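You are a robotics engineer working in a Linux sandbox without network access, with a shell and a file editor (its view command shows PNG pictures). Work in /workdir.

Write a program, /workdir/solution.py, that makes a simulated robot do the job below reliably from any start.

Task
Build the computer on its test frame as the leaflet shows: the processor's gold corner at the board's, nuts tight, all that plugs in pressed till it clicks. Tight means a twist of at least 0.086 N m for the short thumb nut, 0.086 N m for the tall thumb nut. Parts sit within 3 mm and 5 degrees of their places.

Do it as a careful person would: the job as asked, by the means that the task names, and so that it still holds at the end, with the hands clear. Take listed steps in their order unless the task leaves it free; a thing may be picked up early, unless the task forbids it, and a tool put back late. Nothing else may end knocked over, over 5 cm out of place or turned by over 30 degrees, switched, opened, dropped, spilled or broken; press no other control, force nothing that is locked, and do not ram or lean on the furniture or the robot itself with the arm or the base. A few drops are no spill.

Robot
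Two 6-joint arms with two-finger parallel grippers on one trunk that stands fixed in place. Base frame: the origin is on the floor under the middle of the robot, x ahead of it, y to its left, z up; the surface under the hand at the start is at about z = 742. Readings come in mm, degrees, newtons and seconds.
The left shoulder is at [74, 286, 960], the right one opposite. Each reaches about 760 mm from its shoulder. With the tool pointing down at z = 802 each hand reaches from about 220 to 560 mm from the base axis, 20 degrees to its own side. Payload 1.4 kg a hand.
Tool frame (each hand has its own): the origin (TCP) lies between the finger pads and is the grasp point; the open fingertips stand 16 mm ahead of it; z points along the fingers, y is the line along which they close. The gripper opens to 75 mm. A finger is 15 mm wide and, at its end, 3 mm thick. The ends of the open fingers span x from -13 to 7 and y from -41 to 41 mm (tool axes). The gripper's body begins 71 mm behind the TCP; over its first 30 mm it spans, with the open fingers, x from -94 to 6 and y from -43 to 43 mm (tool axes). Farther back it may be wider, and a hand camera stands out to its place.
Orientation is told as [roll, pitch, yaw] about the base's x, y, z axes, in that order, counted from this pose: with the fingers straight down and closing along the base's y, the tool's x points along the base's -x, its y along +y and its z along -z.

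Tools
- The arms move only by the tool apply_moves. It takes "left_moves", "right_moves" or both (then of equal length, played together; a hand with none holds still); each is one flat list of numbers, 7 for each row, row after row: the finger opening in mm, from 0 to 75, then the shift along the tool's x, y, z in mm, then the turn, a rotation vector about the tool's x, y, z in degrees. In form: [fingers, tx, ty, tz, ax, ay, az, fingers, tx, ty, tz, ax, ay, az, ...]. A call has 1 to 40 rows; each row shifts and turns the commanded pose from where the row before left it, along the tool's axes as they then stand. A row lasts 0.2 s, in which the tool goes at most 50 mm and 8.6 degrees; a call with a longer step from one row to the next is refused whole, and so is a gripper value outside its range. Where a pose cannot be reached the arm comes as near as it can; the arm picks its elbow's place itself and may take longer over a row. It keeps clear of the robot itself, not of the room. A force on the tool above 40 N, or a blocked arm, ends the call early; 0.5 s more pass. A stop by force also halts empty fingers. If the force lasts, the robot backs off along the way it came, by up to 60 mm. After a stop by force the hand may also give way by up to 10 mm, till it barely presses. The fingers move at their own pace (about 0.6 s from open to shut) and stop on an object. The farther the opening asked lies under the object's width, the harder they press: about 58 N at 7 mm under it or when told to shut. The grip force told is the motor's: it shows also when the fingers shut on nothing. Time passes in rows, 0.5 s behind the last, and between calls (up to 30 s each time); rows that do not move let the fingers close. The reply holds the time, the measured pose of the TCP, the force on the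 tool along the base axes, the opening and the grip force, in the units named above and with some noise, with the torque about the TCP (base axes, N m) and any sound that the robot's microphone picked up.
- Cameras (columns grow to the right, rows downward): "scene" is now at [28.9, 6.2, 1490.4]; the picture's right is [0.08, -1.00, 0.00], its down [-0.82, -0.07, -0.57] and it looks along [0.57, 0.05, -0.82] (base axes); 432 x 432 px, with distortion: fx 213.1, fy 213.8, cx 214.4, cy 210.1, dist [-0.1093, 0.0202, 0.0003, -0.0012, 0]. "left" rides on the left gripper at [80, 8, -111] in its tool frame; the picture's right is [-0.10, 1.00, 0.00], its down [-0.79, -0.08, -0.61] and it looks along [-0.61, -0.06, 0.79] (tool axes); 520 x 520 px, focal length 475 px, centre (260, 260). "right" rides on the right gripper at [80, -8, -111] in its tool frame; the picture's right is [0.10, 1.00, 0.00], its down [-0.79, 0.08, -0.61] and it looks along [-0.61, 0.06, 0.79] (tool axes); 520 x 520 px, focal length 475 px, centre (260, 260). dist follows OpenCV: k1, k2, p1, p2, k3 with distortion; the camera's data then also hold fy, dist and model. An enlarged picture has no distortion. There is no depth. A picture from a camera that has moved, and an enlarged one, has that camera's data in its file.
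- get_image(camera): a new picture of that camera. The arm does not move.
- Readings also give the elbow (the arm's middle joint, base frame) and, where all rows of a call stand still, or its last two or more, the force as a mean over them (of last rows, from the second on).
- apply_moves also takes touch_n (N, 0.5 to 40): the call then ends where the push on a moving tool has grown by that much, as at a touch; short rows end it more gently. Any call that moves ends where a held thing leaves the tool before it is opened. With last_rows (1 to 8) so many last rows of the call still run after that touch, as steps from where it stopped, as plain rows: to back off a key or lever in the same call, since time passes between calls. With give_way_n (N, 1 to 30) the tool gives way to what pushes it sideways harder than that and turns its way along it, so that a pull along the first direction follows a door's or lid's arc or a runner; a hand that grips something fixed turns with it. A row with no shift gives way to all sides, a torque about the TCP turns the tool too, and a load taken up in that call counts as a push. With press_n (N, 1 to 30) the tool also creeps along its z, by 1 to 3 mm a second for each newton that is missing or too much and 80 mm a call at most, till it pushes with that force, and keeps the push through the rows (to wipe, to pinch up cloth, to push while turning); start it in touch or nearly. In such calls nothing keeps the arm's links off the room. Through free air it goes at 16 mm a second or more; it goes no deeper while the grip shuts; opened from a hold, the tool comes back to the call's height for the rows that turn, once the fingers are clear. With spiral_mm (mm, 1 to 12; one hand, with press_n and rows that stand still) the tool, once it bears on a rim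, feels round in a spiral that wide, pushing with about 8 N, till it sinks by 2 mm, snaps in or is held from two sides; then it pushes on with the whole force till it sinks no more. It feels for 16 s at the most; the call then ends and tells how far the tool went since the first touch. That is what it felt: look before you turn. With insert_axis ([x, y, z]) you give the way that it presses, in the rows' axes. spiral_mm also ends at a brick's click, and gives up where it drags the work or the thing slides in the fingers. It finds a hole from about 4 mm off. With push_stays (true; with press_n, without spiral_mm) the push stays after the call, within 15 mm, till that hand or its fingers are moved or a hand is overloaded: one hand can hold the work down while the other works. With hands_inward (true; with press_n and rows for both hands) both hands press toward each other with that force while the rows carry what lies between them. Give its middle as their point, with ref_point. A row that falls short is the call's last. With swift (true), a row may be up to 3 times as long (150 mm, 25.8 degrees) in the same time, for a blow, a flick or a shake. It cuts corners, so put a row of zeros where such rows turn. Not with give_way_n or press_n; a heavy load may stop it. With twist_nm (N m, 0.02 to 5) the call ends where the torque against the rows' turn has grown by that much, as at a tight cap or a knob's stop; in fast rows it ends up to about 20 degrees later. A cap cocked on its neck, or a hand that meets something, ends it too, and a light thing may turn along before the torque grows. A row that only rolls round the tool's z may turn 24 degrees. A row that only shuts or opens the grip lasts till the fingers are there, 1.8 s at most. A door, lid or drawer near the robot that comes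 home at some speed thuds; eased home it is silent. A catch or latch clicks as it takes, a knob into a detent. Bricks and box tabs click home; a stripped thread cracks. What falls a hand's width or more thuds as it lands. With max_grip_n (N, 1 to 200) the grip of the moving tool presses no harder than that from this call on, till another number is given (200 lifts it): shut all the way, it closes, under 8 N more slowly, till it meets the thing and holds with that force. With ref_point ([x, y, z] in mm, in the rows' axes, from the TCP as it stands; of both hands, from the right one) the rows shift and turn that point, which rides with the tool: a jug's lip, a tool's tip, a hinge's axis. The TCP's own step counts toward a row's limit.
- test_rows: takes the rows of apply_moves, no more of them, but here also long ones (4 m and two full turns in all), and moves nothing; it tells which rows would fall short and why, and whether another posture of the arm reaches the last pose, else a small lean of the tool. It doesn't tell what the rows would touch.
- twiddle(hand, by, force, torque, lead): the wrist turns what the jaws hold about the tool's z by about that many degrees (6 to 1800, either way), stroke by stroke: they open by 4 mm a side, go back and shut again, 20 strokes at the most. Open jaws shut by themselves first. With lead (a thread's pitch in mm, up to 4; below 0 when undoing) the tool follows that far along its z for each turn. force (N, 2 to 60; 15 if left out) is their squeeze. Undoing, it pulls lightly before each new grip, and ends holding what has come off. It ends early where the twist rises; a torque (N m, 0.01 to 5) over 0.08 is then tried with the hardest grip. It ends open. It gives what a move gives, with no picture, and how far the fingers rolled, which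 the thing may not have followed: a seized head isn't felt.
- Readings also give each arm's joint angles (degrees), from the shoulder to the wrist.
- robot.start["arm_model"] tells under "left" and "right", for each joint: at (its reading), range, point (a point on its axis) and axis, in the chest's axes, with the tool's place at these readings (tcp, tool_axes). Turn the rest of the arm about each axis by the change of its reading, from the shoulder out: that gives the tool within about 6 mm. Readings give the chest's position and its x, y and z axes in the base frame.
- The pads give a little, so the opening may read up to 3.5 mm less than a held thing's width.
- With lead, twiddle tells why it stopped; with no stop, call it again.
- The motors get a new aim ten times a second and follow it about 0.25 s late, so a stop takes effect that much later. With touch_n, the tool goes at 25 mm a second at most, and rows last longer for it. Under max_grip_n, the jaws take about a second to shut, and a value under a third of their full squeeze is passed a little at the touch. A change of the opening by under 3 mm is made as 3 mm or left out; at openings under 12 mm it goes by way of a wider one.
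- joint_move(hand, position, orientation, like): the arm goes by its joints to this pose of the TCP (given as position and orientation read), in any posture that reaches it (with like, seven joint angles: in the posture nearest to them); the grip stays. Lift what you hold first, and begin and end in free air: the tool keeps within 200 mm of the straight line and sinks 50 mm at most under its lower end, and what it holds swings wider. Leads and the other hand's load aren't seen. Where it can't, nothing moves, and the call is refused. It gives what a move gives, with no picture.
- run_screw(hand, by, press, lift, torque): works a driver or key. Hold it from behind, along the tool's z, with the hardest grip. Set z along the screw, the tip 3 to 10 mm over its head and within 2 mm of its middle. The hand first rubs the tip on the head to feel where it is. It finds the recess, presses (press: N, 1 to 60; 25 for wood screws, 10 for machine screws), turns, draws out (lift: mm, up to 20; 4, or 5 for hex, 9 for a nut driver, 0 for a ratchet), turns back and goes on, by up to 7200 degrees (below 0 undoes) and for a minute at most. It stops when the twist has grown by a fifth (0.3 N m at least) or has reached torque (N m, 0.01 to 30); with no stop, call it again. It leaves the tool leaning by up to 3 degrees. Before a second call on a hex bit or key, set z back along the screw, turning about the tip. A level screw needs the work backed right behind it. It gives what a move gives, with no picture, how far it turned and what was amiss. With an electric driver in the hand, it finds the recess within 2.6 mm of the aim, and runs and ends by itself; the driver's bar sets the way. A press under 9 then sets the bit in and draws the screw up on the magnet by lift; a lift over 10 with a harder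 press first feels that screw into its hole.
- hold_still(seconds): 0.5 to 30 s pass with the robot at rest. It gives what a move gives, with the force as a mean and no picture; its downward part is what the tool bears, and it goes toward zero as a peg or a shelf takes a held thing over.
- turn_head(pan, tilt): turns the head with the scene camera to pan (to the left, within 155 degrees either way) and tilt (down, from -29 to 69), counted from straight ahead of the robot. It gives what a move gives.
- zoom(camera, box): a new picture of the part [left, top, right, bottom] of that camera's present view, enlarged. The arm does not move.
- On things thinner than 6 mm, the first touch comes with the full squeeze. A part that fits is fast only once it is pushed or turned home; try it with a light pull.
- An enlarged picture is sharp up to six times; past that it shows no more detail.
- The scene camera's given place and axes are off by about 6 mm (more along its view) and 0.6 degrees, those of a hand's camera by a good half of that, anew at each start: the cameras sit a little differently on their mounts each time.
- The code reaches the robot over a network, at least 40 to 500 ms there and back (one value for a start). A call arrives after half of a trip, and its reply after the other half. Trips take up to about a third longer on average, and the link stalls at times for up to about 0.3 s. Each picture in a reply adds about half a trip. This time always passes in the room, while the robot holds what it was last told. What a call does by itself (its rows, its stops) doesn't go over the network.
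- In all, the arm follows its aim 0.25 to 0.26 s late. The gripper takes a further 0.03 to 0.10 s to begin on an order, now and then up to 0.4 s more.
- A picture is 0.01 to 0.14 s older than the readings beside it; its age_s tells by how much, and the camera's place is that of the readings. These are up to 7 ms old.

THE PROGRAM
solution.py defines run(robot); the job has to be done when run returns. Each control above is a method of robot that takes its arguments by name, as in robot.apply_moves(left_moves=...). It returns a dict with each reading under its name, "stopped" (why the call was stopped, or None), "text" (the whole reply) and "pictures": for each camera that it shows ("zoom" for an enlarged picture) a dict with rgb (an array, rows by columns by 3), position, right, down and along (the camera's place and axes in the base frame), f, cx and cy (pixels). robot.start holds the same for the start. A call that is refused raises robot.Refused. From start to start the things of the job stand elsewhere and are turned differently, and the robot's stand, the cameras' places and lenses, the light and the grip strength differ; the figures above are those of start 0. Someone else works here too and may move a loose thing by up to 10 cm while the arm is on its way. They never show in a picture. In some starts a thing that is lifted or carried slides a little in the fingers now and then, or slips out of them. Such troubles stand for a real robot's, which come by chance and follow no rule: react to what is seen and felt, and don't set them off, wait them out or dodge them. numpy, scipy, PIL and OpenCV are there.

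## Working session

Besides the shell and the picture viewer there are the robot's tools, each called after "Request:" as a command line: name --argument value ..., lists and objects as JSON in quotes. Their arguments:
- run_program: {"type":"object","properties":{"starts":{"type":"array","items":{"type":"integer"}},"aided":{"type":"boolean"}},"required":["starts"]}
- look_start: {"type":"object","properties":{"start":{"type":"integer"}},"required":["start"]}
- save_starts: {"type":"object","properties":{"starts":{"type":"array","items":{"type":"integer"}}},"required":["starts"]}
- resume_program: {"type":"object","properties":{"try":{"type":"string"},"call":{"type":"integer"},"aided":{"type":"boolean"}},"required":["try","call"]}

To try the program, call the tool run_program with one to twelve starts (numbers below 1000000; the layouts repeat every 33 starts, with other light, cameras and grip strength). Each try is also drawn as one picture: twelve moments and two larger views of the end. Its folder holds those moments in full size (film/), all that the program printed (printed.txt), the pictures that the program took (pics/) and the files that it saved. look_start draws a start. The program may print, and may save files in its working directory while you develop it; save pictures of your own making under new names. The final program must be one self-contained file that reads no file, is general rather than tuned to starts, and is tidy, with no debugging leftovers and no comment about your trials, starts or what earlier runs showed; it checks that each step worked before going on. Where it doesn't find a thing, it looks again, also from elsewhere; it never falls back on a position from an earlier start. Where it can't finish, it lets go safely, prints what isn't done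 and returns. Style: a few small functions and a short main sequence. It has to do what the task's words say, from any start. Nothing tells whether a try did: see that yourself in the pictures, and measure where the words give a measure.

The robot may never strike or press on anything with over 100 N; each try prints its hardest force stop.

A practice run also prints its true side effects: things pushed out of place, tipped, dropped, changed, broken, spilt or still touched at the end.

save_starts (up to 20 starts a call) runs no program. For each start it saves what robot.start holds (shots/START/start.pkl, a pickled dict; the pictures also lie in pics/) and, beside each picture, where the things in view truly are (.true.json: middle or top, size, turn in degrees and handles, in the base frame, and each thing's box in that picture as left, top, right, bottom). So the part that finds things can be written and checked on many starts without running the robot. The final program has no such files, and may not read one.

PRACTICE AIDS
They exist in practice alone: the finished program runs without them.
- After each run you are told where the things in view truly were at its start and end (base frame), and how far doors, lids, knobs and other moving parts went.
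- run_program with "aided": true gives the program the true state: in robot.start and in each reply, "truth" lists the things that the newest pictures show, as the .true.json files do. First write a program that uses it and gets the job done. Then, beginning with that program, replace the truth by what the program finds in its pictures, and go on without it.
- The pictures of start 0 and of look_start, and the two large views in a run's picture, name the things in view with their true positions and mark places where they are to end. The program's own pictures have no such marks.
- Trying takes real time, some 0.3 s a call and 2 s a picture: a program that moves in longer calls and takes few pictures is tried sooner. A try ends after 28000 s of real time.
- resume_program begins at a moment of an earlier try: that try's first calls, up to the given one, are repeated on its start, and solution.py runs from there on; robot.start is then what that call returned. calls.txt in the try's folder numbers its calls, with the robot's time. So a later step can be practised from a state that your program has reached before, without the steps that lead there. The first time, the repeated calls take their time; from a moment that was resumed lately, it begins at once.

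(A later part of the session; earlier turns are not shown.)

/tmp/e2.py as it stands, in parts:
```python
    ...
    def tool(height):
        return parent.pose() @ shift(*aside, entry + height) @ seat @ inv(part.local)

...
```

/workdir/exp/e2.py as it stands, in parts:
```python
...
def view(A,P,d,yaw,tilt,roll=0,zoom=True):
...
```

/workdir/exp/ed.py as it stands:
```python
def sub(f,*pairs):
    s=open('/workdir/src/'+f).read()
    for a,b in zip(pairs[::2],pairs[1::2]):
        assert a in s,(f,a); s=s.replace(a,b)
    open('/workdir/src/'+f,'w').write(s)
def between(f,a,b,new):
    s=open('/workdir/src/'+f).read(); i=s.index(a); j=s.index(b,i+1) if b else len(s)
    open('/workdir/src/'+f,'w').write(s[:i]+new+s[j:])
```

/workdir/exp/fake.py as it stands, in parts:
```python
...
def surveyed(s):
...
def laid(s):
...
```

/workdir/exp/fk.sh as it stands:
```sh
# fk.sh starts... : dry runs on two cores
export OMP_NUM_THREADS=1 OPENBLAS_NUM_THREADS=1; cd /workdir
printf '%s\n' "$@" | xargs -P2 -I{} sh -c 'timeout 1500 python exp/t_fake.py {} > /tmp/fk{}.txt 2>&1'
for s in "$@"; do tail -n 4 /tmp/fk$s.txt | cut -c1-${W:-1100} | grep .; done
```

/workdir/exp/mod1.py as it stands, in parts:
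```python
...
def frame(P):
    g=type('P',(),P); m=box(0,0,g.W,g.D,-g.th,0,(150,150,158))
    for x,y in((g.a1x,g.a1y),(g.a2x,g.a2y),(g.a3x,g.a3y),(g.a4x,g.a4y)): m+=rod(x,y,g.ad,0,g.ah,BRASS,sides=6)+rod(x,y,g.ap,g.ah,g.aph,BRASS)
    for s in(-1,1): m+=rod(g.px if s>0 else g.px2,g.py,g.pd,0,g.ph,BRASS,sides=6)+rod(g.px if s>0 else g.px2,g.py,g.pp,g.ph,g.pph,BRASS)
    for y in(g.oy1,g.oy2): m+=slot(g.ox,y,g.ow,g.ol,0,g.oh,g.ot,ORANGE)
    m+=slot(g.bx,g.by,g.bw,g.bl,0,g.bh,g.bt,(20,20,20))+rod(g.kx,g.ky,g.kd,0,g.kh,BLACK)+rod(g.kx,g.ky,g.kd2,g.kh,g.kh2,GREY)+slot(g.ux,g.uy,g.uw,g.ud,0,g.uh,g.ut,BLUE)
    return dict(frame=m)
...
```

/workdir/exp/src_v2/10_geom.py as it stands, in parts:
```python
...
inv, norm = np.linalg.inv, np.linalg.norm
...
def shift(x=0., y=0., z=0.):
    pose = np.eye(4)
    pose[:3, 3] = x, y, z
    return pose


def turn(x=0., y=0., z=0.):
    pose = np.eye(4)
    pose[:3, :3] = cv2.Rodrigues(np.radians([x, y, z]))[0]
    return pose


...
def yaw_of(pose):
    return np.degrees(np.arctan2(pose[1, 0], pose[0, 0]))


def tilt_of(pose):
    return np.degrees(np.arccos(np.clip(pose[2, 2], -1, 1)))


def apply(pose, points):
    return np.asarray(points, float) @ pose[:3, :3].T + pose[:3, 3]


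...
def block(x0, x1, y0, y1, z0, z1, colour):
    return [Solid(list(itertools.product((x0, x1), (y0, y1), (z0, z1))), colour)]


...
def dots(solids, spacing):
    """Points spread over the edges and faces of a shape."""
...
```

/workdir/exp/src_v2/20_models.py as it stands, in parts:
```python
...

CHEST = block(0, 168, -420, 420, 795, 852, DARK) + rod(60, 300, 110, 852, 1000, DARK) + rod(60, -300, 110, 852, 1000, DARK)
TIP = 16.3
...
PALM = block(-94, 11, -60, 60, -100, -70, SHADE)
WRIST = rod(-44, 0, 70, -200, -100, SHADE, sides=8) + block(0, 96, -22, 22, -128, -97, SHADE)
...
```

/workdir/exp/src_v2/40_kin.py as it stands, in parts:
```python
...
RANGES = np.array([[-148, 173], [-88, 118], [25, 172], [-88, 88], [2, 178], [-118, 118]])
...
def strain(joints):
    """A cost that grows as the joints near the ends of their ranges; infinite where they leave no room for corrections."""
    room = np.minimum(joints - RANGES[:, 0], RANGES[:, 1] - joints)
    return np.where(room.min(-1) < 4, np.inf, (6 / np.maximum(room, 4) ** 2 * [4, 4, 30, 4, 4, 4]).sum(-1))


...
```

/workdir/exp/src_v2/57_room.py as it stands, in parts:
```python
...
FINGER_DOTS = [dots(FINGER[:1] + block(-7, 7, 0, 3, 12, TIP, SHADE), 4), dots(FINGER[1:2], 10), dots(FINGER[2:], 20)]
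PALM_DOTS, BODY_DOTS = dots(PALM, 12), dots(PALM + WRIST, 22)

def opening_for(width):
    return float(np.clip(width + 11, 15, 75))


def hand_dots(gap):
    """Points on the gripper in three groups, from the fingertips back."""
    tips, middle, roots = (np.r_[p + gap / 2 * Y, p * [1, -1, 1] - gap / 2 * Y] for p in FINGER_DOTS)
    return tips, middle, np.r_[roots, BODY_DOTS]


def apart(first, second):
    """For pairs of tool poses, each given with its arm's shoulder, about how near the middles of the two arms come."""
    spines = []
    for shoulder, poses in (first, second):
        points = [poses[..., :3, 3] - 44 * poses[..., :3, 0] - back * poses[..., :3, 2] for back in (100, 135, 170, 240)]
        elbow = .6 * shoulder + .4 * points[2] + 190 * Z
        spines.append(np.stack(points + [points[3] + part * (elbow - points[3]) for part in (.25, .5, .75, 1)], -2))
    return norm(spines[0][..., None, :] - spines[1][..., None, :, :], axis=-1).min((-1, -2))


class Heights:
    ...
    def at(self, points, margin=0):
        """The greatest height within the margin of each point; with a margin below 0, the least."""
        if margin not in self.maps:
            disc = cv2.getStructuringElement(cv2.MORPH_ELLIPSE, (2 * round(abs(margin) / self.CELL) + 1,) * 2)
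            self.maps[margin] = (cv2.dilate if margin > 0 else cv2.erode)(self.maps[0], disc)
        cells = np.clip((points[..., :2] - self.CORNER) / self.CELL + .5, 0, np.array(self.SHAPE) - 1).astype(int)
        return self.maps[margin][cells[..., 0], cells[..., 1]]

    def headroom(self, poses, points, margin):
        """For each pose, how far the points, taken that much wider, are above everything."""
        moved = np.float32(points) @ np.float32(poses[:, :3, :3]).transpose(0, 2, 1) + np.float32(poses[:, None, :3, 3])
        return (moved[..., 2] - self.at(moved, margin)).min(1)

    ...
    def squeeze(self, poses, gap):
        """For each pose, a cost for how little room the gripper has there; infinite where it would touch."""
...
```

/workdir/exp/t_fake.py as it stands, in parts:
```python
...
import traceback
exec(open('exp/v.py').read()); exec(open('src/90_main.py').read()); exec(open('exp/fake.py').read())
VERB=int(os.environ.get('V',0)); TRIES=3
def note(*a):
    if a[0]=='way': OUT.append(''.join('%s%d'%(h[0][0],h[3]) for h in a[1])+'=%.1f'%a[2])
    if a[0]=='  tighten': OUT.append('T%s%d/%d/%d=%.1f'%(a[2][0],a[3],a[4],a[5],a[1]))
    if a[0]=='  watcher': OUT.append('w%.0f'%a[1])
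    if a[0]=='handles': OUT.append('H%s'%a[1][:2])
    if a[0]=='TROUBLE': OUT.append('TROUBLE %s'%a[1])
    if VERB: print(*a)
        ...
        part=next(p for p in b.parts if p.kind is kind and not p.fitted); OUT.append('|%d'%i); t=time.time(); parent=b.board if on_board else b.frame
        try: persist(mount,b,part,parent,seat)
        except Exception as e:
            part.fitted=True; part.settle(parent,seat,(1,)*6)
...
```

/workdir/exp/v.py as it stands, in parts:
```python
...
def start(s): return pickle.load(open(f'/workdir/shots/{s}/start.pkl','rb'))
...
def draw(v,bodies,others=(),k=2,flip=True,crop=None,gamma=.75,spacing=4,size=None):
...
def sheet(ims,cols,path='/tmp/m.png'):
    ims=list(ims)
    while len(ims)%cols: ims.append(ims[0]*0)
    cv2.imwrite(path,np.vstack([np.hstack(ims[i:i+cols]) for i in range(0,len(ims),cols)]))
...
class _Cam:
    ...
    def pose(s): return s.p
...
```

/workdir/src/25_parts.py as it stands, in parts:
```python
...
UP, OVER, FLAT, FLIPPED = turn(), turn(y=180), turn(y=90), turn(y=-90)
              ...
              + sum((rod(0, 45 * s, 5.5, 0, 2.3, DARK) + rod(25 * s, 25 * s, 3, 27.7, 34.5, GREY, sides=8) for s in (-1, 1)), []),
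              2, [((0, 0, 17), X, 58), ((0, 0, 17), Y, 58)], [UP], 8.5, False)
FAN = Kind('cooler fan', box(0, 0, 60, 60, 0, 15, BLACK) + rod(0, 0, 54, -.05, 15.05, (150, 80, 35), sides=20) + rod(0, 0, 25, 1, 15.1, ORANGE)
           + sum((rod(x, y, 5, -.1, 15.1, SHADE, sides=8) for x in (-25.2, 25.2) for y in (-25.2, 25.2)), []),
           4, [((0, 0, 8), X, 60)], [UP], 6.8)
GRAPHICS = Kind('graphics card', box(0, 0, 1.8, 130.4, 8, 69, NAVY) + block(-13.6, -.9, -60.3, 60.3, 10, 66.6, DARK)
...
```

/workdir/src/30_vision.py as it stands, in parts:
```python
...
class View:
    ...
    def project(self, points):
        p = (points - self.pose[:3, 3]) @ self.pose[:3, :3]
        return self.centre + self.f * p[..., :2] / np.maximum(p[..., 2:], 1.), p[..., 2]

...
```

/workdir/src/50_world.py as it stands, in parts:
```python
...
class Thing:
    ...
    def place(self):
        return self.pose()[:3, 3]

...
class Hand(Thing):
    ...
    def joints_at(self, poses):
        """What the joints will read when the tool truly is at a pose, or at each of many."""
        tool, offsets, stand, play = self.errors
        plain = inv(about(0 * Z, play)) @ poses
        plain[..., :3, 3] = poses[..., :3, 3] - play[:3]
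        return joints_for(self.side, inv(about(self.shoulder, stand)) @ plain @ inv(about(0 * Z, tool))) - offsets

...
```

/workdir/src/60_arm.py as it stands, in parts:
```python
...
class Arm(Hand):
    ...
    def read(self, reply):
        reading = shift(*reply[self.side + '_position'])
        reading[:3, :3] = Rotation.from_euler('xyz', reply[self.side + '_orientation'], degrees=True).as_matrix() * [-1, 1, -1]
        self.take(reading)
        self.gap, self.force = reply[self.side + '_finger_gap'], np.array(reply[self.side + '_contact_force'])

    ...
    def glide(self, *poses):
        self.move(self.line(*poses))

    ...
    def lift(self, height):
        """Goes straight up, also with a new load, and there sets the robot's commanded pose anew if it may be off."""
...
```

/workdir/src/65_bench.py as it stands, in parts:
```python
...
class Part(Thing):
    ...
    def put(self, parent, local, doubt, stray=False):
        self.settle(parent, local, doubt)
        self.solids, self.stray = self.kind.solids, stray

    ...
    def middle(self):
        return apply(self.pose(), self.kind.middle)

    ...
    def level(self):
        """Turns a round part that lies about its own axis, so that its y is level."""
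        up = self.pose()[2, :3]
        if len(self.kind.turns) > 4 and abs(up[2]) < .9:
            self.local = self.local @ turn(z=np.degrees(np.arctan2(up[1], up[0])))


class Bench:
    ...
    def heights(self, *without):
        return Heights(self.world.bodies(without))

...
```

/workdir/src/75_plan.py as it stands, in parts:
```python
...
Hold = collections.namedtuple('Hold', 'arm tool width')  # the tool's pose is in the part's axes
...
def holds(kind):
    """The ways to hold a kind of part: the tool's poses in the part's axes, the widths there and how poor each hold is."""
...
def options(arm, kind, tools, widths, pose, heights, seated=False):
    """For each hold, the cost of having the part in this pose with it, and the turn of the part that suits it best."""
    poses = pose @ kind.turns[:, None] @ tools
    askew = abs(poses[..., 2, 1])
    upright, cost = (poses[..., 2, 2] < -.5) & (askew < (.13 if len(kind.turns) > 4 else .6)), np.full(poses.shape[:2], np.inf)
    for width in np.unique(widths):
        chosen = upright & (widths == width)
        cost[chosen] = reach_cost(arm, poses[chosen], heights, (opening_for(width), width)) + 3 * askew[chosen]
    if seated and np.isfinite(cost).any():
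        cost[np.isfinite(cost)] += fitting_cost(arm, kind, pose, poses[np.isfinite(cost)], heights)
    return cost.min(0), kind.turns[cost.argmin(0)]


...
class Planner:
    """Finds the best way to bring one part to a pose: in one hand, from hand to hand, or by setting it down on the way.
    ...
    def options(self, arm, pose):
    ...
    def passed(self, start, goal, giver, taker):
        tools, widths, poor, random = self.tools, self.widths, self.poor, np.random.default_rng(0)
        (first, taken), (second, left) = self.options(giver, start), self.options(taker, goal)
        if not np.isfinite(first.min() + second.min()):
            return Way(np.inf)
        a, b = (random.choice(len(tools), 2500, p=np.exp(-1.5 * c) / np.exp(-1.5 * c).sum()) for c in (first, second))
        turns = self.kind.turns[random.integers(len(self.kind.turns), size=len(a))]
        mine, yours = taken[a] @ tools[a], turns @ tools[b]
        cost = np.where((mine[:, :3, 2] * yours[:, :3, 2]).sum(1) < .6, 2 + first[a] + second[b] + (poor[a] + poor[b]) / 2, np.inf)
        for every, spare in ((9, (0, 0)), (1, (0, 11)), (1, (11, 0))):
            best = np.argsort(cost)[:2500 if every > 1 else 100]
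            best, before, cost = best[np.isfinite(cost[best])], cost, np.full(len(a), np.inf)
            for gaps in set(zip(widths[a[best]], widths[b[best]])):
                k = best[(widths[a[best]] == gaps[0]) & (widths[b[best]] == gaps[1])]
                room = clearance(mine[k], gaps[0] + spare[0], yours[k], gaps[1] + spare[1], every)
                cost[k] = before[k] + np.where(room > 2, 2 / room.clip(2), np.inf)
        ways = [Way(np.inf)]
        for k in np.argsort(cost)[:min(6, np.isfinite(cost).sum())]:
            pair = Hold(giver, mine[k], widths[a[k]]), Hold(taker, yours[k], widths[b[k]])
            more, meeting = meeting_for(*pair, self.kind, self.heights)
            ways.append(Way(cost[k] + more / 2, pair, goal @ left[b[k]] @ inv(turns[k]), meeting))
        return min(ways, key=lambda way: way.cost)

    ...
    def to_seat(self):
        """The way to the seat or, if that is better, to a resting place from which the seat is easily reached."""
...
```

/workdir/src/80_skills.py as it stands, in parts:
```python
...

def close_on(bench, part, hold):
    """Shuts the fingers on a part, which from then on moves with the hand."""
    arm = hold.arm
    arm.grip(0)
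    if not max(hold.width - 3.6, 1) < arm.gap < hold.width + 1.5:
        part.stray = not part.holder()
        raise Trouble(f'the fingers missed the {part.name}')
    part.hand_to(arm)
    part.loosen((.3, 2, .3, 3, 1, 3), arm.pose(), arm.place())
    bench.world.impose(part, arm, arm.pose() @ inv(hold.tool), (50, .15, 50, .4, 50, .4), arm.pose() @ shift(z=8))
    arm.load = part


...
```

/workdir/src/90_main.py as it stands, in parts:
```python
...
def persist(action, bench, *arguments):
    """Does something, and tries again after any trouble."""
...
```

```bash
cd /workdir; for i in 0 1 2 3 4 5 6 7 8 9 10 11; do cp exp/new$i.pkl exp/lay$i.pkl; done; time bash exp/fk.sh 2 6 8 9 10 11
```

```text
2 H[-56.  24.]|0 TROUBLE last):   File "<string>", line 36, in persist   File "<string>", line 11, in mount   File "/workdir/src/85_fit.py", line 79, in fit_part     seat = bring(bench, part, parent, seat)   File "/workdir/src/80_skills.py", line 221, in bring     way = Planner(bench, part, goal).to_seat()   File "/workdir/src/75_plan.py", line 180, in to_seat     best = self.leg(start, seat)   File "/workdir/src/75_plan.py", line 150, in leg     for giver, taker in itertools.permutations(self.bench.arms if self.kind.weight < 3 else ()):         ^^^^^^^^^^^^ ValueError: not enough values to unpack (expected 2, got 0) |1 l1=9.8 l10r90=6.3 w5 Tr30/31/14=2.6|2 l35=2.3 w2 Tl30/29/14=2.6|3 l15=14.3 l0=4.4 w4|4 r11=16.0 r0l87=8.6 w3|5 l0=1.3 w3|6 l10=2.5 w3|7 r0=0.8 w3|8 r15=1.4 w3|9 r25=5.4 r0=1.0 w4|10 l33=3.9 w3 Tl30/29/14=2.5|11 l0=1.0 w5 Tl30/29/14=2.7|12 TROUBLE no way is free to take the cooler fan to its seat|13 r5l90=16.6 l20r90=7.5 w3|14 TROUBLE last):   File "<string>", line 36, in persist   File "<string>", line 11, in mount   File "/workdir/src/85_fit.py", line 79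, in fit_part
6 H[-62.  42.]|0 TROUBLE last):   File "<string>", line 36, in persist   File "<string>", line 11, in mount   File "/workdir/src/85_fit.py", line 79, in fit_part     seat = bring(bench, part, parent, seat)   File "/workdir/src/80_skills.py", line 221, in bring     way = Planner(bench, part, goal).to_seat()   File "/workdir/src/75_plan.py", line 180, in to_seat     best = self.leg(start, seat)   File "/workdir/src/75_plan.py", line 150, in leg     for giver, taker in itertools.permutations(self.bench.arms if self.kind.weight < 3 else ()):         ^^^^^^^^^^^^ ValueError: not enough values to unpack (expected 2, got 0) |1 TROUBLE no way is free to take the short thumb nut to its seat|2 l9r91=6.0 w3 Tr30/29/14=2.5|3 r10=4.4 w3|4 l17r112=8.8 w4|5 l5=1.1 w3|6 l30=3.1 w3|7 r0=0.8 w3|8 r5=0.9 w3|9 r5=0.9 w4|10 l35=3.9 w3 Tr30/29/14=2.5|11 l3r118=5.4 w3 Tr30/29/14=2.5|12 r0=0.9 w3|13 r0=0.9 w3|14 TROUBLE last):   File "<string>", line 36, in persist   File "<string>", line 11, in mount   File "/workdir/src/85_fit.py", line 79, in fit_part     seat = bring(bench, part, parent, seat)   File "/
8 H[-26. -54.]|0 TROUBLE last):   File "<string>", line 36, in persist   File "<string>", line 11, in mount   File "/workdir/src/85_fit.py", line 79, in fit_part     seat = bring(bench, part, parent, seat)   File "/workdir/src/80_skills.py", line 221, in bring     way = Planner(bench, part, goal).to_seat()   File "/workdir/src/75_plan.py", line 180, in to_seat     best = self.leg(start, seat)   File "/workdir/src/75_plan.py", line 150, in leg     for giver, taker in itertools.permutations(self.bench.arms if self.kind.weight < 3 else ()):         ^^^^^^^^^^^^ ValueError: not enough values to unpack (expected 2, got 0) |1 l40=4.0 w2 Tr30/29/14=2.5|2 l9r91=6.5 w3 Tr30/29/14=2.5|3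 l10=4.3 w4|4 l13r86=9.3 w6|5 l5=1.1 w3|6 l20=2.3 w3|7 r5=0.9 w3|8 r5=1.0 w3|9 r0=0.7 w3|10 l15r95=5.1 w2 Tr30/29/14=2.5|11 l4r84=5.1 w4 Tr30/29/14=2.5|12 r0=0.9 w3|13 r5=1.0 w2|14 TROUBLE last):   File "<string>", line 36, in persist   File "<string>", line 11, in mount   File "/workdir/src/85_fit.py", line 79, in fit_part     seat = bring(bench, part, parent, seat)   File "/workdir/src/80_skills.py", line 221,
9 H[-92.  30.]|0 TROUBLE last):   File "<string>", line 36, in persist   File "<string>", line 11, in mount   File "/workdir/src/85_fit.py", line 79, in fit_part     seat = bring(bench, part, parent, seat)   File "/workdir/src/80_skills.py", line 221, in bring     way = Planner(bench, part, goal).to_seat()   File "/workdir/src/75_plan.py", line 180, in to_seat     best = self.leg(start, seat)   File "/workdir/src/75_plan.py", line 150, in leg     for giver, taker in itertools.permutations(self.bench.arms if self.kind.weight < 3 else ()):         ^^^^^^^^^^^^ ValueError: not enough values to unpack (expected 2, got 0) |1 l9r91=7.5 w3 Tl30/29/14=2.6|2 l41=4.3 w5 Tl30/29/14=2.5|3 l0=2.6 w3|4 l11=11.3 r40l155=8.5 w3|5 l5=1.1 w3|6 l0=1.0 w3|7 r30=1.9 w3|8 r10=1.1 w3|9 r15=1.1 w3|10 l15r109=5.9 w2 Tl30/29/14=2.7|11 l4r132=6.8 w3 Tl30/29/14=2.5|12 r15=1.5 w3|13 r40=3.3 w3|14 TROUBLE last):   File "<string>", line 36, in persist   File "<string>", line 11, in mount   File "/workdir/src/85_fit.py", line 79, in fit_part     seat = bring(bench, part, parent, seat)   File "/workdir/src/80_skills
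10 H[-134.   12.]|0 TROUBLE last):   File "<string>", line 36, in persist   File "<string>", line 11, in mount   File "/workdir/src/85_fit.py", line 79, in fit_part     seat = bring(bench, part, parent, seat)   File "/workdir/src/80_skills.py", line 221, in bring     way = Planner(bench, part, goal).to_seat()   File "/workdir/src/75_plan.py", line 180, in to_seat     best = self.leg(start, seat)   File "/workdir/src/75_plan.py", line 150, in leg     for giver, taker in itertools.permutations(self.bench.arms if self.kind.weight < 3 else ()):         ^^^^^^^^^^^^ ValueError: not enough values to unpack (expected 2, got 0) |1 l37=5.0 w4 Tl30/29/14=2.6|2 l26=4.3 w4 Tl30/29/14=2.5|3 l0=2.5 w4|4 l47=8.0 l20=1.9 w4|5 l0=1.0 w3|6 l0=1.1 w3|7 l30=2.6 w3|8 r30=2.3 w3|9 l10=1.0 w3|10 l37=3.8 w3 Tl30/29/14=2.5|11 l4r129=5.6 w2 Tl30/29/14=2.5|12 r50=6.8 w5|13 r20l90=16.8 r20l90=7.5 w4|14 TROUBLE last):   File "<string>", line 36, in persist   File "<string>", line 11, in mount   File "/workdir/src/85_fit.py", line 79, in fit_part     seat = bring(bench, part, parent, seat)   File "/workdir/src/80
11 H[-134.   48.]|0 TROUBLE last):   File "<string>", line 36, in persist   File "<string>", line 11, in mount   File "/workdir/src/85_fit.py", line 79, in fit_part     seat = bring(bench, part, parent, seat)   File "/workdir/src/80_skills.py", line 221, in bring     way = Planner(bench, part, goal).to_seat()   File "/workdir/src/75_plan.py", line 180, in to_seat     best = self.leg(start, seat)   File "/workdir/src/75_plan.py", line 150, in leg     for giver, taker in itertools.permutations(self.bench.arms if self.kind.weight < 3 else ()):         ^^^^^^^^^^^^ ValueError: not enough values to unpack (expected 2, got 0) |1 l40=4.3 w3 Tl30/29/14=2.8|2 l14r126=7.3 w3 Tr30/29/14=2.5|3 l0=2.8 w4|4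 l10r110=8.9 w3|5 l10=1.2 w3|6 l0=1.0 w3|7 r25=1.7 w3|8 r10=1.1 w3|9 r10=1.0 w3|10 l16r109=5.3 w2 Tl30/25/14=3.2|11 l17r103=5.2 w3 Tl30/29/14=2.5|12 r15=1.5 w3|13 r40=2.7 w3|14 TROUBLE last):   File "<string>", line 36, in persist   File "<string>", line 11, in mount   File "/workdir/src/85_fit.py", line 79, in fit_part     seat = bring(bench, part, parent, seat)   File "/workdir/src/80_skills.p
real	2m13.441s
user	4m15.200s
sys	0m5.446s
```

```bash
cd /workdir; sed -i 's/itertools.permutations(self.bench.arms if self.kind.weight < 3 else ())/itertools.permutations(self.bench.arms if self.kind.weight < 3 else (), 2)/' src/75_plan.py; sed -i "s/OUT.append('TROUBLE %s'%a\[1\])/OUT.append('TROUBLE %s'%str(a[1])[-130:])/" exp/t_fake.py; cat > /tmp/t.py <<'E'
exec(open('exp/v.py').read()); exec(open('exp/fake.py').read())
for s in range(12):
    b=laid(s); print(s,'mat',b.table.place()[:2].round(),'fr',b.frame.place()[:2].round(),round(yaw_of(b.frame.pose())),' '.join('%s%s'%(p.name[:2],p.middle()[:2].round().astype(int)) for p in b.parts[12:] if p.solids).replace('[ ','['))
ims=[]
for s,k in((2,13),(6,17),(2,19),(9,19)):
    b=surveyed(s); p=b.parts[k]; ims.append(draw(b.view,[(p.kind.solids,p.pose())],flip=False,crop=(b.view.project(p.middle())[0],300),size=260,spacing=7)); print(s,p.name,p.middle())
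sheet(ims,4)
E
python /tmp/t.py
```

```text
0 mat [206. 427.] fr [436.  11.] -88 po[371 -346] co[299 -265] fi[248 105] ta[390 287] ta[432 417] sh[276 403] sh[276 286] be[615 122]
1 mat [208. 373.] fr [461.  -2.] 3 po[472 -353] co[289 -368] fi[274 -233] ta[363 241] ta[393 363] sh[267 295] sh[300 253] be[218 323]
2 mat [186. 431.] fr [424.  23.] 84 po[387 -349] co[185 -356] fi[204 -171] ta[299 316] ta[298 397] sh[215 414] sh[615 137] be[249 112]
3 mat [254. 315.] fr [ 552. -101.] -86 po[491 -464] co[343 -121] fi[304 -444] ta[369 281] ta[408 187] sh[279 146] sh[274 264] be[285 214]
4 mat [304. 423.] fr [584.   9.] -86 po[562 -354] co[426 -331] fi[372 -215] ta[515 364] ta[494 290] sh[351 406] sh[326 273] be[350  27]
5 mat [250. 329.] fr [545. -76.] -91 po[505 -436] co[353 -430] fi[326 -322] ta[452 249] ta[373 326] sh[334 210] sh[271 288] be[395 -98]
6 mat [208. 337.] fr [ 465. -129.] -1 po[490 -440] co[293 -438] fi[237 -247] ta[363 225] ta[377 330] sh[231 298] sh[279 197] be[509  45]
7 mat [264. 431.] fr [563.  10.] -90 po[495 -349] co[343 -339] fi[324 -225] ta[472 326] ta[412 398] sh[277 388] sh[372 350] be[429 193]
8 mat [250. 369.] fr [444. -27.] -6 po[501 -394] co[289 -373] fi[379 -290] ta[426 287] ta[464 342] sh[279 270] sh[369 348] be[444 173]
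9 mat [292. 419.] fr [501.  -1.] -91 po[533 -360] co[328 -116] fi[342 -304] ta[487 337] ta[390 415] sh[316 314] sh[366 356] be[453 357]
10 mat [300. 569.] fr [556. 149.] -88 po[538 -210] co[388 -203] fi[355 130] ta[478 452] ta[453 535] sh[336 428] sh[370 511] be[347 566]
11 mat [304. 375.] fr [559. -45.] -92 po[570 -407] co[407 -386] fi[358 -240] ta[448 229] ta[480 364] sh[320 235] sh[319 324] be[332  36]
2 cooler fan [ 184.68 -355.99  754.76]
6 short thumb nut [231.29 298.45 752.76]
2 beeper [248.85 111.57 745.56]
9 beeper [453.25 356.7  757.67]
```

View /tmp/m.png

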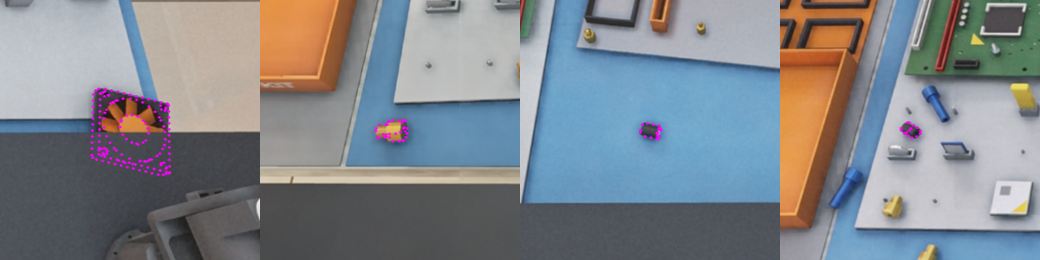

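```bash
cd /workdir; cat > /tmp/t.py <<'E'
exec(open('exp/v.py').read()); exec(open('exp/fake.py').read())
for s,k,a in((2,13,1),(6,17,0),(6,17,1),(2,13,0)):
    b=laid(s); p=b.parts[k]; arm=b.arms[a]; P=p.pose()
    if tilt_of(P)<25: P=shift(*P[:3,3])@turn(z=yaw_of(P))
    H=b.heights(p,*b.arms); p.local=shift(z=-b.heights(p,b.chest,*b.arms).headroom(P[None],p.kind.feet,0)[0])@P; p.level()
    tools,widths,poor=holds(p.kind); poses=(p.pose()@p.kind.turns[:,None]@tools).reshape(-1,4,4); w=np.tile(widths,len(p.kind.turns))
    ok=(poses[:,2,2]<-.5)&(abs(poses[:,2,1])<(.13 if len(p.kind.turns)>4 else .6)); poses,w=poses[ok],w[ok]
    J=arm.joints_at(poses); st=np.maximum(strain(J),strain(arm.joints_at(shift(z=50)@poses))); sq=H.squeeze(poses,opening_for(w.max()))
    print(s,p.name,arm.side,p.middle(),yaw_of(p.pose()),len(poses),'strain ok',(st<6).sum(),'squeeze ok',np.isfinite(sq).sum(),'both',((st<6)&np.isfinite(sq)).sum())
    room=np.minimum(J-RANGES[:,0],RANGES[:,1]-J).min(1)
    for i in np.argsort(-room+1000*np.isinf(sq))[:3]: print('  ',J[i].round(),round(st[i],1),round(sq[i],1),poses[i,:3,2],poses[i,:3,0])
    for i in np.argsort(st)[:3]: print('  s',J[i].round(),round(st[i],1),[H.headroom(poses[i][None],pts,m).round() for pts,m in zip(hand_dots(opening_for(w[i])),(1.3,4,9))],poses[i,:3,2],poses[i,:3,0])
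E
python /tmp/t.py
```

```text
2 cooler fan right [ 184.92 -355.85  755.65] -103.46951367798474 1000 strain ok 520 squeeze ok 0 both 0
   [-19.  37. 128.  45.  93.  -5.] 0.1 inf [-0.49  0.12 -0.87] [-0.84  0.2   0.5 ]
   [-19.  37. 128.  45.  93.  -5.] 0.1 inf [-0.49  0.12 -0.87] [-0.84  0.2   0.5 ]
   [-19.  37. 129.  44.  93.  -5.] 0.1 inf [-0.49  0.12 -0.87] [-0.84  0.2   0.5 ]
  s [-19.  47. 120.  53.  93.  -4.] 0.1 [array([-101.], dtype=float32), array([4.], dtype=float32), array([-76.], dtype=float32)] [-0.63  0.15 -0.77] [-0.74  0.18  0.64]
  s [-19.  47. 120.  53.  93.  -4.] 0.1 [array([-101.], dtype=float32), array([4.], dtype=float32), array([-76.], dtype=float32)] [-0.63  0.15 -0.77] [-0.74  0.18  0.64]
  s [-19.  46. 119.  54.  93.  -4.] 0.1 [array([-98.], dtype=float32), array([7.], dtype=float32), array([-73.], dtype=float32)] [-0.63  0.15 -0.77] [-0.74  0.18  0.64]
6 short thumb nut left [231.29 298.45 750.06] -87.21757650780921 658 strain ok 532 squeeze ok 0 both 0
   [-45.  57. 127.  43.  51.  30.] 0.1 inf [ 0.04 -0.85 -0.53] [ 0.03 -0.53  0.85]
   [-45.  57. 127.  43.  51.  30.] 0.1 inf [ 0.04 -0.85 -0.53] [ 0.03 -0.53  0.85]
   [-47.  52. 127.  43.  55.  31.] 0.1 inf [ 0.04 -0.8  -0.6 ] [ 0.03 -0.6   0.8 ]
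  s [ 46.  57. 120.  52. 124. -26.] 0.1 [array([0.], dtype=float32), array([-30.], dtype=float32), array([-99.], dtype=float32)] [-0.04  0.84 -0.55] [-0.03  0.54  0.84]
  s [ 46.  57. 120.  52. 124. -26.] 0.1 [array([0.], dtype=float32), array([-30.], dtype=float32), array([-99.], dtype=float32)] [-0.04  0.84 -0.55] [-0.03  0.54  0.84]
  s [ 45.  57. 121.  51. 124. -26.] 0.1 [array([-1.], dtype=float32), array([-32.], dtype=float32), array([-100.], dtype=float32)] [-0.04  0.84 -0.55] [-0.03  0.54  0.84]
6 short thumb nut right [231.29 298.45 750.06] -87.21757650780921 658 strain ok 50 squeeze ok 0 both 0
   [ 69.  59.  86. -19.  70. -13.] 0.1 inf [-0.04  0.84 -0.55] [ 0.03 -0.54 -0.84]
   [ 69.  59.  86. -19.  70. -13.] 0.1 inf [-0.04  0.84 -0.55] [ 0.03 -0.54 -0.84]
   [ 69.  60.  85. -19.  70. -13.] 0.1 inf [-0.04  0.84 -0.55] [ 0.03 -0.54 -0.84]
  s [ 69.  59.  86. -19.  70. -13.] 0.1 [array([2.], dtype=float32), array([12.], dtype=float32), array([-64.], dtype=float32)] [-0.04  0.84 -0.55] [ 0.03 -0.54 -0.84]
  s [ 69.  59.  86. -19.  70. -13.] 0.1 [array([2.], dtype=float32), array([12.], dtype=float32), array([-64.], dtype=float32)] [-0.04  0.84 -0.55] [ 0.03 -0.54 -0.84]
  s [ 69.  60.  85. -19.  70. -13.] 0.1 [array([1.], dtype=float32), array([11.], dtype=float32), array([-65.], dtype=float32)] [-0.04  0.84 -0.55] [ 0.03 -0.54 -0.84]
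2 cooler fan left [ 184.92 -355.85  755.65] -103.46951367798474 1000 strain ok 30 squeeze ok 0 both 0
   [ 73.  69.  65. -10.  64. -16.] 0.1 inf [-0.2  -0.84 -0.5 ] [ 0.12  0.49 -0.87]
   [ 73.  69.  65. -10.  64. -16.] 0.1 inf [-0.2  -0.84 -0.5 ] [ 0.12  0.49 -0.87]
   [ 73.  70.  64. -10.  64. -16.] 0.1 inf [-0.2  -0.84 -0.5 ] [ 0.12  0.49 -0.87]
  s [ 73.  69.  65. -10.  64. -16.] 0.1 [array([-102.], dtype=float32), array([-87.], dtype=float32), array([-68.], dtype=float32)] [-0.2  -0.84 -0.5 ] [ 0.12  0.49 -0.87]
  s [ 73.  69.  65. -10.  64. -16.] 0.1 [array([-102.], dtype=float32), array([-87.], dtype=float32), array([-68.], dtype=float32)] [-0.2  -0.84 -0.5 ] [ 0.12  0.49 -0.87]
  s [ 73.  70.  64. -10.  64. -16.] 0.1 [array([-103.], dtype=float32), array([-88.], dtype=float32), array([-69.], dtype=float32)] [-0.2  -0.84 -0.5 ] [ 0.12  0.49 -0.87]
```

```bash
cd /workdir; cat > /tmp/e3.py <<'E'
exec(open('/workdir/exp/ed.py').read())
sub('75_plan.py',"(.13 if len(kind.turns) > 4 else .6)","(.3 if len(kind.turns) > 4 else .6)","+ 3 * askew[chosen]","+ 5 * askew[chosen]")
sub('25_parts.py',"4, [((0, 0, 8), X, 60)], [UP], 6.8)","4, [((0, y, 8), X, 60) for y in (0, -20, 20)], [UP], 6.8)",
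"2, [((0, 0, 17), X, 58), ((0, 0, 17), Y, 58)], [UP]","2, [((*off * np.cross(axis, Z)[:2], 17), axis, 58) for axis in (X, Y) for off in (0, -18, 18)], [UP]")
sub('20_models.py',"CHEST = block(0, 168, -420","CHEST_FRONT = 168\nCHEST = block(0, CHEST_FRONT, -420")
sub('80_skills.py',"""    close_on(bench, part, hold)
    arm.lift(45)
""","""    close_on(bench, part, hold)
    under = CHEST_FRONT + 12 - apply(part.pose(), part.kind.points)[:, 0].min()
    if under > 0:
        arm.glide(shift(z=12) @ arm.pose(), shift(under, 0, 12) @ arm.pose())
    arm.lift(45)
""")
E
python /tmp/e3.py; cat >> exp/t_fake.py <<'E'
E
python - <<'E'
s=open('/workdir/exp/t_fake.py').read()
s=s.replace("        try: persist(mount,b,part,parent,seat)\n","        if os.environ.get('AT')==str(i): exec(open('/tmp/at.py').read()); sys.exit()\n        if os.environ.get('AT'): part.fitted=True; part.put(parent,seat,(1,)*6); continue\n        try: persist(mount,b,part,parent,seat)\n")
open('/workdir/exp/t_fake.py','w').write(s)
E
cat > /tmp/at.py <<'E'
part.level(); goal=parent.pose()@seat; pl=Planner(b,part,goal); print('start',part.middle(),yaw_of(part.pose()),'goal',goal[:3,3],yaw_of(goal))
for arm in b.arms:
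    f,t1=pl.options(arm,pl.start); g,t2=pl.options(arm,goal)
    print(arm.side,'pick',f.min().round(1),np.isfinite(f).sum(),'seat',g.min().round(1),np.isfinite(g).sum(),'both',(f+g).min().round(1))
    for nm,c in(('pick',f),('seat',g)):
        for k in np.argsort(c)[[0,10]]:
            if np.isfinite(c[k]): print('   ',nm,c[k].round(1),pl.tools[k][:3,3].round(),pl.tools[k][:3,0].round(1),'Jpick',arm.joints_at(pl.start@t1[k]@pl.tools[k]).round(),'Jseat',arm.joints_at(goal@t2[k]@pl.tools[k]).round())
w=pl.to_seat(); print(w.cost,[h.arm.side for h in w.holds],w.goal[:3,3])
E
for a in "2 13" "10 13" "2 3" "2 12" "6 1"; do set -- $a; echo "== $a"; AT=$2 python exp/t_fake.py $1 2>&1 | tail -12 | sed -e "s/\[ */[/g; s/  */ /g; s/\. / /g; s/\.\]/]/g" | cut -c1-170; done
```

```text
== 2 13
start [371.6 -277.46 782.52] -89.68024727969015 goal [358.69 -69.54 765.52] 83.77995800651257
left pick inf 0 seat 0.9 152 both inf
 seat 0.9 [-6 5 69] [0 0.9 -0.3] Jpick [60 75 26 89 73 -121] Jseat [53 45 75 46 105 45]
 seat 0.9 [-6 5 67] [0 0.9 -0.4] Jpick [59 76 26 92 69 -123] Jseat [55 42 82 40 108 46]
right pick 0.3 211 seat 0.6 222 both inf
 pick 0.3 [-6 0 72] [0 -1 0] Jpick [4 28 108 44 90 3] Jseat [42 23 110 47 90 -132]
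 pick 0.4 [-6 -1 65] [0 -1 -0.1] Jpick [4 24 115 36 90 3] Jseat [40 26 107 51 86 -134]
 seat 0.6 [-6 1 72] [0 1 -0.1] Jpick [5 15 125 44 90 -176] Jseat [34 32 96 48 93 40]
 seat 0.6 [-6 2 68] [0 1 -0.2] Jpick [4 20 120 50 89 -176] Jseat [36 29 102 42 97 41]
16.642054249407646 ['right', 'left'] [430 351.5 761.67]
== 10 13
start [521.5 -137.04 782.51] -90.53991247164596 goal [415.82 277.66 765.55] -88.32938980131152
left pick 1.9 25 seat 0.6 227 both 23.8
 pick 1.9 [-6 -13 65] [0 -0.6 -0.8] Jpick [52 65 55 19 130 36] Jseat [5 5 158 -38 95 4]
 pick 2.2 [-6 -52 68] [0 -0.7 -0.7] Jpick [53 64 51 34 124 43] Jseat [5 -4 157 -17 95 5]
 seat 0.6 [-6 -1 72] [0 -1 -0.1] Jpick [42 75 26 76 93 41] Jseat [2 29 100 46 90 4]
 seat 0.6 [-6 -2 68] [0 -1 -0.2] Jpick [43 75 26 72 97 42] Jseat [2 26 107 38 91 4]
right pick 0.5 155 seat inf 0 both inf
 pick 0.5 [-6 -4 72] [0 -1 -0.3] Jpick [20 50 68 47 95 20] Jseat [59 73 26 73 103 56]
 pick 0.6 [-6 -7 71] [0 -0.9 -0.4] Jpick [21 41 86 29 99 20] Jseat [61 74 26 67 111 57]
16.80142478427717 ['right', 'left'] [409.5 -193 761.62]
== 2 3
start [190.31 266.79 758.1 ] -0.7154368520788947 goal [372.34 19.71 767.92] 83.77995800651257
left pick 1.3 20 seat 2.0 17 both inf
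 pick 1.3 [5 0 15] [-0.9 0 0.3] Jpick [8 25 138 37 87 7] Jseat [29 37 111 24 72 114]
 pick 2.0 [2 0 11] [-1 0 0.3] Jpick [9 21 143 31 88 8] Jseat [31 37 109 28 76 115]
 seat 2.0 [0 0 17] [0 1 -0] Jpick [31 -2 162 19 90 -60] Jseat [39 51 76 53 90 32]
 seat 3.0 [0 4 17] [0 1 -0.3] Jpick [12 -9 166 20 75 -78] Jseat [42 39 97 32 99 35]
right pick inf 0 seat 2.0 17 both inf
 seat 2.0 [0 0 17] [0 1 -0] Jpick [76 78 26 76 90 167] Jseat [41 56 68 57 90 48]
 seat 3.1 [0 4 17] [0 1 -0.3] Jpick [77 79 26 90 93 168] Jseat [46 45 86 40 102 51]
14.258218593348307 ['left'] [382 309 748.07]
== 2 12
start [184.92 -355.85 755.65] -103.46951367798474 goal [372.35 19.71 800.02] 83.77995800651257
left pick inf 0 seat 0.6 280 both inf
 seat 0.6 [0 1 22] [0 1 -0.1] Jpick [81 79 26 77 85 -112] Jseat [40 43 81 52 93 33]
 seat 0.6 [0 0 22] [0 1 -0] Jpick [83 80 26 75 90 -111] Jseat [39 48 73 59 90 32]
right pick 2.4 2 seat 0.6 258 both inf
 pick 2.4 [0 21 24] [0 -1 0.1] Jpick [-20 13 146 25 91 -7] Jseat [55 36 95 47 94 -119]
 seat 0.6 [0 -2 22] [0 -1 -0.2] Jpick [-23 -6 165 11 88 -10] Jseat [44 45 77 51 98 50]
 seat 0.7 [0 -3 24] [0 -1 -0.2] Jpick [-23 -7 165 12 88 -10] Jseat [45 45 77 52 98 50]
6.872486272130885 ['right'] [238 -195 748.15]
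== 6 1
start [231.29 298.45 750.06] -87.21757650780921 goal [290.78 -5.04 764.54] -1.0652609550882612
left pick 2.4 118 seat 0.5 220 both inf
 pick 2.4 [14 0 15] [0 0 -1] Jpick [14 20 141 33 88 -74] Jseat [37 98 26 147 54 -180]
 pick 2.5 [14 0 16] [0.1 0 -1 ] Jpick [18 22 140 34 91 -70] Jseat [37 95 26 143 54 -176]
 seat 0.5 [-0 0 24] [-1 0 -0] Jpick [46 75 106 92 132 -178] Jseat [59 35 104 41 90 -92]
 seat 0.6 [1 0 27] [-1 0 0.1] Jpick [45 69 110 87 132 177] Jseat [61 42 93 48 94 -60]
right pick inf 0 seat 0.5 200 both inf
 seat 0.5 [-0 0 24] [1 -0 0] Jpick [67 97 73 -82 64 -179] Jseat [58 36 102 41 90 -75]
 seat 0.6 [1 0 27] [-1 0 0.1] Jpick [67 73 95 -75 64 -1] Jseat [60 40 95 47 94 -59]
7.9013538023026575 ['left', 'right'] [290.78 -5.04 764.54]
```

```bash
cd /workdir; cat > /tmp/at.py <<'E'
part.level(); goal=parent.pose()@seat; pl=Planner(b,part,goal)
_m=meeting_for
def meeting_for(g,t,k,h):
    r=_m(g,t,k,h); print('   meet',g.tool[:3,3].round(),g.tool[:3,2].round(1),t.tool[:3,3].round(),t.tool[:3,2].round(1),round(r[0],1)); return r
_c=clearance
def clearance(*a):
    r=_c(*a); print('   clear',len(r),(r>2).sum()); return r
for g,t in itertools.permutations(b.arms):
    w=pl.passed(pl.start,goal,g,t); print(g.side,t.side,w.cost)
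    f,t1=pl.options(g,pl.start); s_,t2=pl.options(t,goal); tilt=np.degrees(np.arccos(-pl.tools[:,2,2]))
    print(' pick by tilt',[round(f[abs(tilt-a)<5].min(),1) for a in range(0,70,10)],'seat by tilt',[round(s_[abs(tilt-a)<5].min(),1) for a in range(0,70,10)])
E
for a in "2 13" "10 13" "4 18" "0 19"; do set -- $a; echo "== $a"; AT=$2 python exp/t_fake.py $1 2>&1 | tail -32 | sed -e "s/\[ */[/g; s/  */ /g; s/\. / /g; s/\.\]/]/g; s/np.float64//g" | cut -c1-170; done
```

```text
== 2 13
left right inf
 pick by tilt [(inf), (inf), (inf), (inf), (inf), (inf), (inf)] seat by tilt [(0.6), (0.6), (0.8), (2.8), (4.1), (5.6), (8.0)]
 clear 133 0
right left inf
 pick by tilt [(0.3), (0.4), (0.6), (0.7), (1.6), (2.5), (5.1)] seat by tilt [(1.7), (0.9), (0.9), (3.0), (4.1), (4.4), (5.6)]
== 10 13
left right inf
 pick by tilt [(inf), (inf), (inf), (inf), (2.2), (1.9), (inf)] seat by tilt [(inf), (inf), (inf), (inf), (inf), (inf), (inf)]
 clear 56 0
right left inf
 pick by tilt [(1.0), (0.5), (0.6), (0.6), (1.1), (1.5), (inf)] seat by tilt [(0.6), (0.6), (0.8), (1.0), (4.8), (8.8), (16.4)]
== 4 18
left right inf
 pick by tilt [(inf), (inf), (inf), (inf), (inf), (inf), (inf)] seat by tilt [(inf), (inf), (inf), (inf), (13.5), (13.5), (15.9)]
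 clear 155 0
 clear 146 0
 clear 75 0
 clear 193 0
 clear 136 0
 clear 86 0
 clear 143 0
 clear 134 0
 clear 68 1
 clear 1 0
right left inf
 pick by tilt [(inf), (inf), (inf), (inf), (1.6), (1.6), (2.0)] seat by tilt [(0.7), (0.6), (0.6), (0.8), (1.3), (2.0), (7.2)]
== 0 19
left right inf
 pick by tilt [(inf), (inf), (inf), (inf), (inf), (inf), (inf)] seat by tilt [(1.2), (0.9), (0.8), (0.9), (1.3), (1.9), (5.7)]
 clear 12 0
 clear 444 0
 clear 421 8
 clear 16 0
 clear 332 0
 clear 16 2
 clear 8 6
 clear 2 1
 clear 6 6
 clear 1 1
 meet [6 -4 41] [-0.7 0.4 -0.6] [-8 5 73] [0.7 -0.4 -0.6] 0.8
 meet [7 -4 40] [-0.7 0.4 -0.6] [-9 2 73] [0.7 -0.2 -0.6] 1.0
 meet [7 -4 40] [-0.7 0.4 -0.6] [-9 -2 73] [0.7 0.2 -0.6] 1.2
 meet [10 -6 43] [-0.7 0.4 -0.6] [-2 9 73] [0.2 -0.7 -0.6] 0.9
 meet [9 -5 45] [-0.6 0.4 -0.7] [-9 5 72] [0.7 -0.4 -0.6] 0.8
 meet [7 -4 40] [-0.7 0.4 -0.5] [-12 0 75] [0.8 0 -0.6] 1.1
right left 9.218745844829426
 pick by tilt [(1.6), (0.9), (0.7), (0.7), (1.1), (1.3), (2.0)] seat by tilt [(inf), (inf), (inf), (6.4), (4.4), (3.8), (inf)]
```

```bash
cd /workdir; cat > /tmp/e4.py <<'E'
exec(open('/workdir/exp/ed.py').read())
between('75_plan.py',"        a, b = (random.choice(len(tools), 2500","            best, before, cost =","""        a, b = (random.choice(len(tools), 60000, p=np.exp(-c) / np.exp(-c).sum()) for c in (first, second))
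        turns = self.kind.turns[random.integers(len(self.kind.turns), size=len(a))]
        mine, yours = taken[a] @ tools[a], turns @ tools[b]
        roomy = ((mine[:, :3, 2] * yours[:, :3, 2]).sum(1) < .6) & (norm((mine - yours) @ (*WRIST_MIDDLE, 1), axis=1) > 145)
        cost = np.where(roomy & (roomy.cumsum() <= 3000), 2 + first[a] + second[b] + (poor[a] + poor[b]) / 2, np.inf)
        for every, spare in ((9, (0, 0)), (1, (0, 11)), (1, (11, 0))):
            best = np.argsort(cost)[:3000 if every > 1 else 150]
""")
sub('57_room.py',"PALM_DOTS, BODY_DOTS = dots(PALM, 12), dots(PALM + WRIST, 22)","PALM_DOTS, BODY_DOTS, WRIST_MIDDLE = dots(PALM, 12), dots(PALM + WRIST, 22), np.array([-44, 0, -100])",
"[poses[..., :3, 3] - 44 * poses[..., :3, 0] - back * poses[..., :3, 2] for back in (100, 135, 170, 240)]","[poses[..., :3, :] @ (*WRIST_MIDDLE - back * Z, 1) for back in (0, 35, 70, 140)]")
E
python /tmp/e4.py; for a in "2 13" "10 13" "4 18"; do set -- $a; echo "== $a"; AT=$2 python exp/t_fake.py $1 2>&1 | tail -32 | grep -v "by tilt" | sed -e "s/\[ */[/g; s/  */ /g; s/\. / /g; s/\.\]/]/g; s/np.float64//g" | cut -c1-170 | tr '\n' ';'; echo; done
```

```text
== 2 13
left right inf;right left inf;
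== 10 13
left right inf; clear 464 1; clear 1 0;right left inf;
== 4 18
left right inf; clear 36 0; clear 4 0; clear 1 0; clear 6 0; clear 2 0; clear 5 0; clear 1 0; clear 1 0; clear 14 11; clear 11 4; clear 4 4; meet [3 -12 42] [-0.2 0.8 -0.5] [-0 1 104] [0 -0.1 -1 ] 1.4; meet [3 -12 42] [-0.2 0.8 -0.5] [-1 2 107] [0.1 -0.2 -1 ] 1.4; meet [4 -14 43] [-0.2 0.8 -0.5] [-0 1 104] [0 -0.1 -1 ] 1.5; meet [4 -14 43] [-0.2 0.8 -0.5] [-0 1 104] [0 -0.1 -1 ] 1.5;right left 8.626880515304297;
```

```bash
cd /workdir; cat > /tmp/at.py <<'E'
part.level(); goal=parent.pose()@seat; pl=Planner(b,part,goal); g,t=b.arms[::-1]
f,t1=pl.options(g,pl.start); s_,t2=pl.options(t,goal)
a,c=(k.ravel() for k in np.meshgrid(np.flatnonzero(f<9),np.flatnonzero(s_<12)))
mine,yours=pl.tools[a],pl.tools[c]; d=norm((mine-yours)@(*WRIST_MIDDLE,1),axis=1); ok=(d>140)&((mine[:,:3,2]*yours[:,:3,2]).sum(1)<.6); print(len(a),ok.sum())
a,c,mine,yours,d=a[ok],c[ok],mine[ok],yours[ok],d[ok]; room=clearance(mine,14.5,yours,25.5,5); cost=f[a]+s_[c]+np.where(room>2,0,np.inf); print((room>2).sum())
for k in np.argsort(cost)[:5]: print(f[a[k]].round(1),s_[c[k]].round(1),room[k].round(),d[k].round(),mine[k][:3,3].round(),mine[k][:3,2].round(1),mine[k][:3,0].round(1),yours[k][:3,3].round(),yours[k][:3,2].round(1),yours[k][:3,0].round(1),meeting_for(Hold(g,mine[k],14),Hold(t,yours[k],14),part.kind,pl.heights)[0])
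E
for a in "2 13" "10 13"; do set -- $a; echo "== $a"; AT=$2 python exp/t_fake.py $1 2>&1 | tail -12 | sed -e "s/\[ */[/g; s/  */ /g; s/\. / /g; s/\.\]/]/g; s/np.float64//g" | cut -c1-170; done
```

```text
== 2 13
32072 34
33
2.4 5.6 19.0 145.0 [-6 -47 66] [0 0.6 -0.8] [0 -0.8 -0.6] [-6 11 62] [0 -0.9 -0.5] [0 0.5 -0.9] 0.7545614932492182
2.5 5.6 18.0 143.0 [-6 -45 64] [0 0.6 -0.8] [0 -0.8 -0.6] [-6 11 62] [0 -0.9 -0.5] [0 0.5 -0.9] 0.7493050159382545
2.4 5.8 14.0 140.0 [-6 -47 66] [0 0.6 -0.8] [0 -0.8 -0.6] [-6 5 59] [0 -0.9 -0.5] [0 0.5 -0.9] 0.7538901425466492
3.2 5.6 21.0 148.0 [-6 -49 69] [0 0.6 -0.8] [0 -0.8 -0.6] [-6 11 62] [0 -0.9 -0.5] [0 0.5 -0.9] 0.7627025784696158
2.4 6.4 18.0 143.0 [-6 -47 66] [0 0.6 -0.8] [0 -0.8 -0.6] [-6 8 61] [0 -0.9 -0.5] [0 0.5 -0.9] 0.7542768144739893
== 10 13
27435 486
8
2.2 4.6 4.0 203.0 [-6 -53 65] [0 0.8 -0.6] [0 -0.6 -0.8] [-6 40 61] [0 -0.1 -1 ] [0 -1 0.1] 1.2809276880992946
2.2 8.9 8.0 212.0 [-6 -53 65] [0 0.8 -0.6] [0 -0.6 -0.8] [-6 41 61] [0 -0.2 -1 ] [0 -1 0.2] 1.20967445705938
2.2 8.9 6.0 210.0 [-6 -52 64] [0 0.8 -0.6] [0 -0.6 -0.8] [-6 41 61] [0 -0.2 -1 ] [0 -1 0.2] 1.2094972991795807
2.3 8.9 4.0 208.0 [-6 -50 63] [0 0.8 -0.6] [0 -0.6 -0.8] [-6 41 61] [0 -0.2 -1 ] [0 -1 0.2] 1.2093277859012523
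2.2 9.6 7.0 212.0 [-6 -53 65] [0 0.8 -0.6] [0 -0.6 -0.8] [-6 42 65] [0 -0.2 -1 ] [0 -1 0.2] 1.2109678628627258
```

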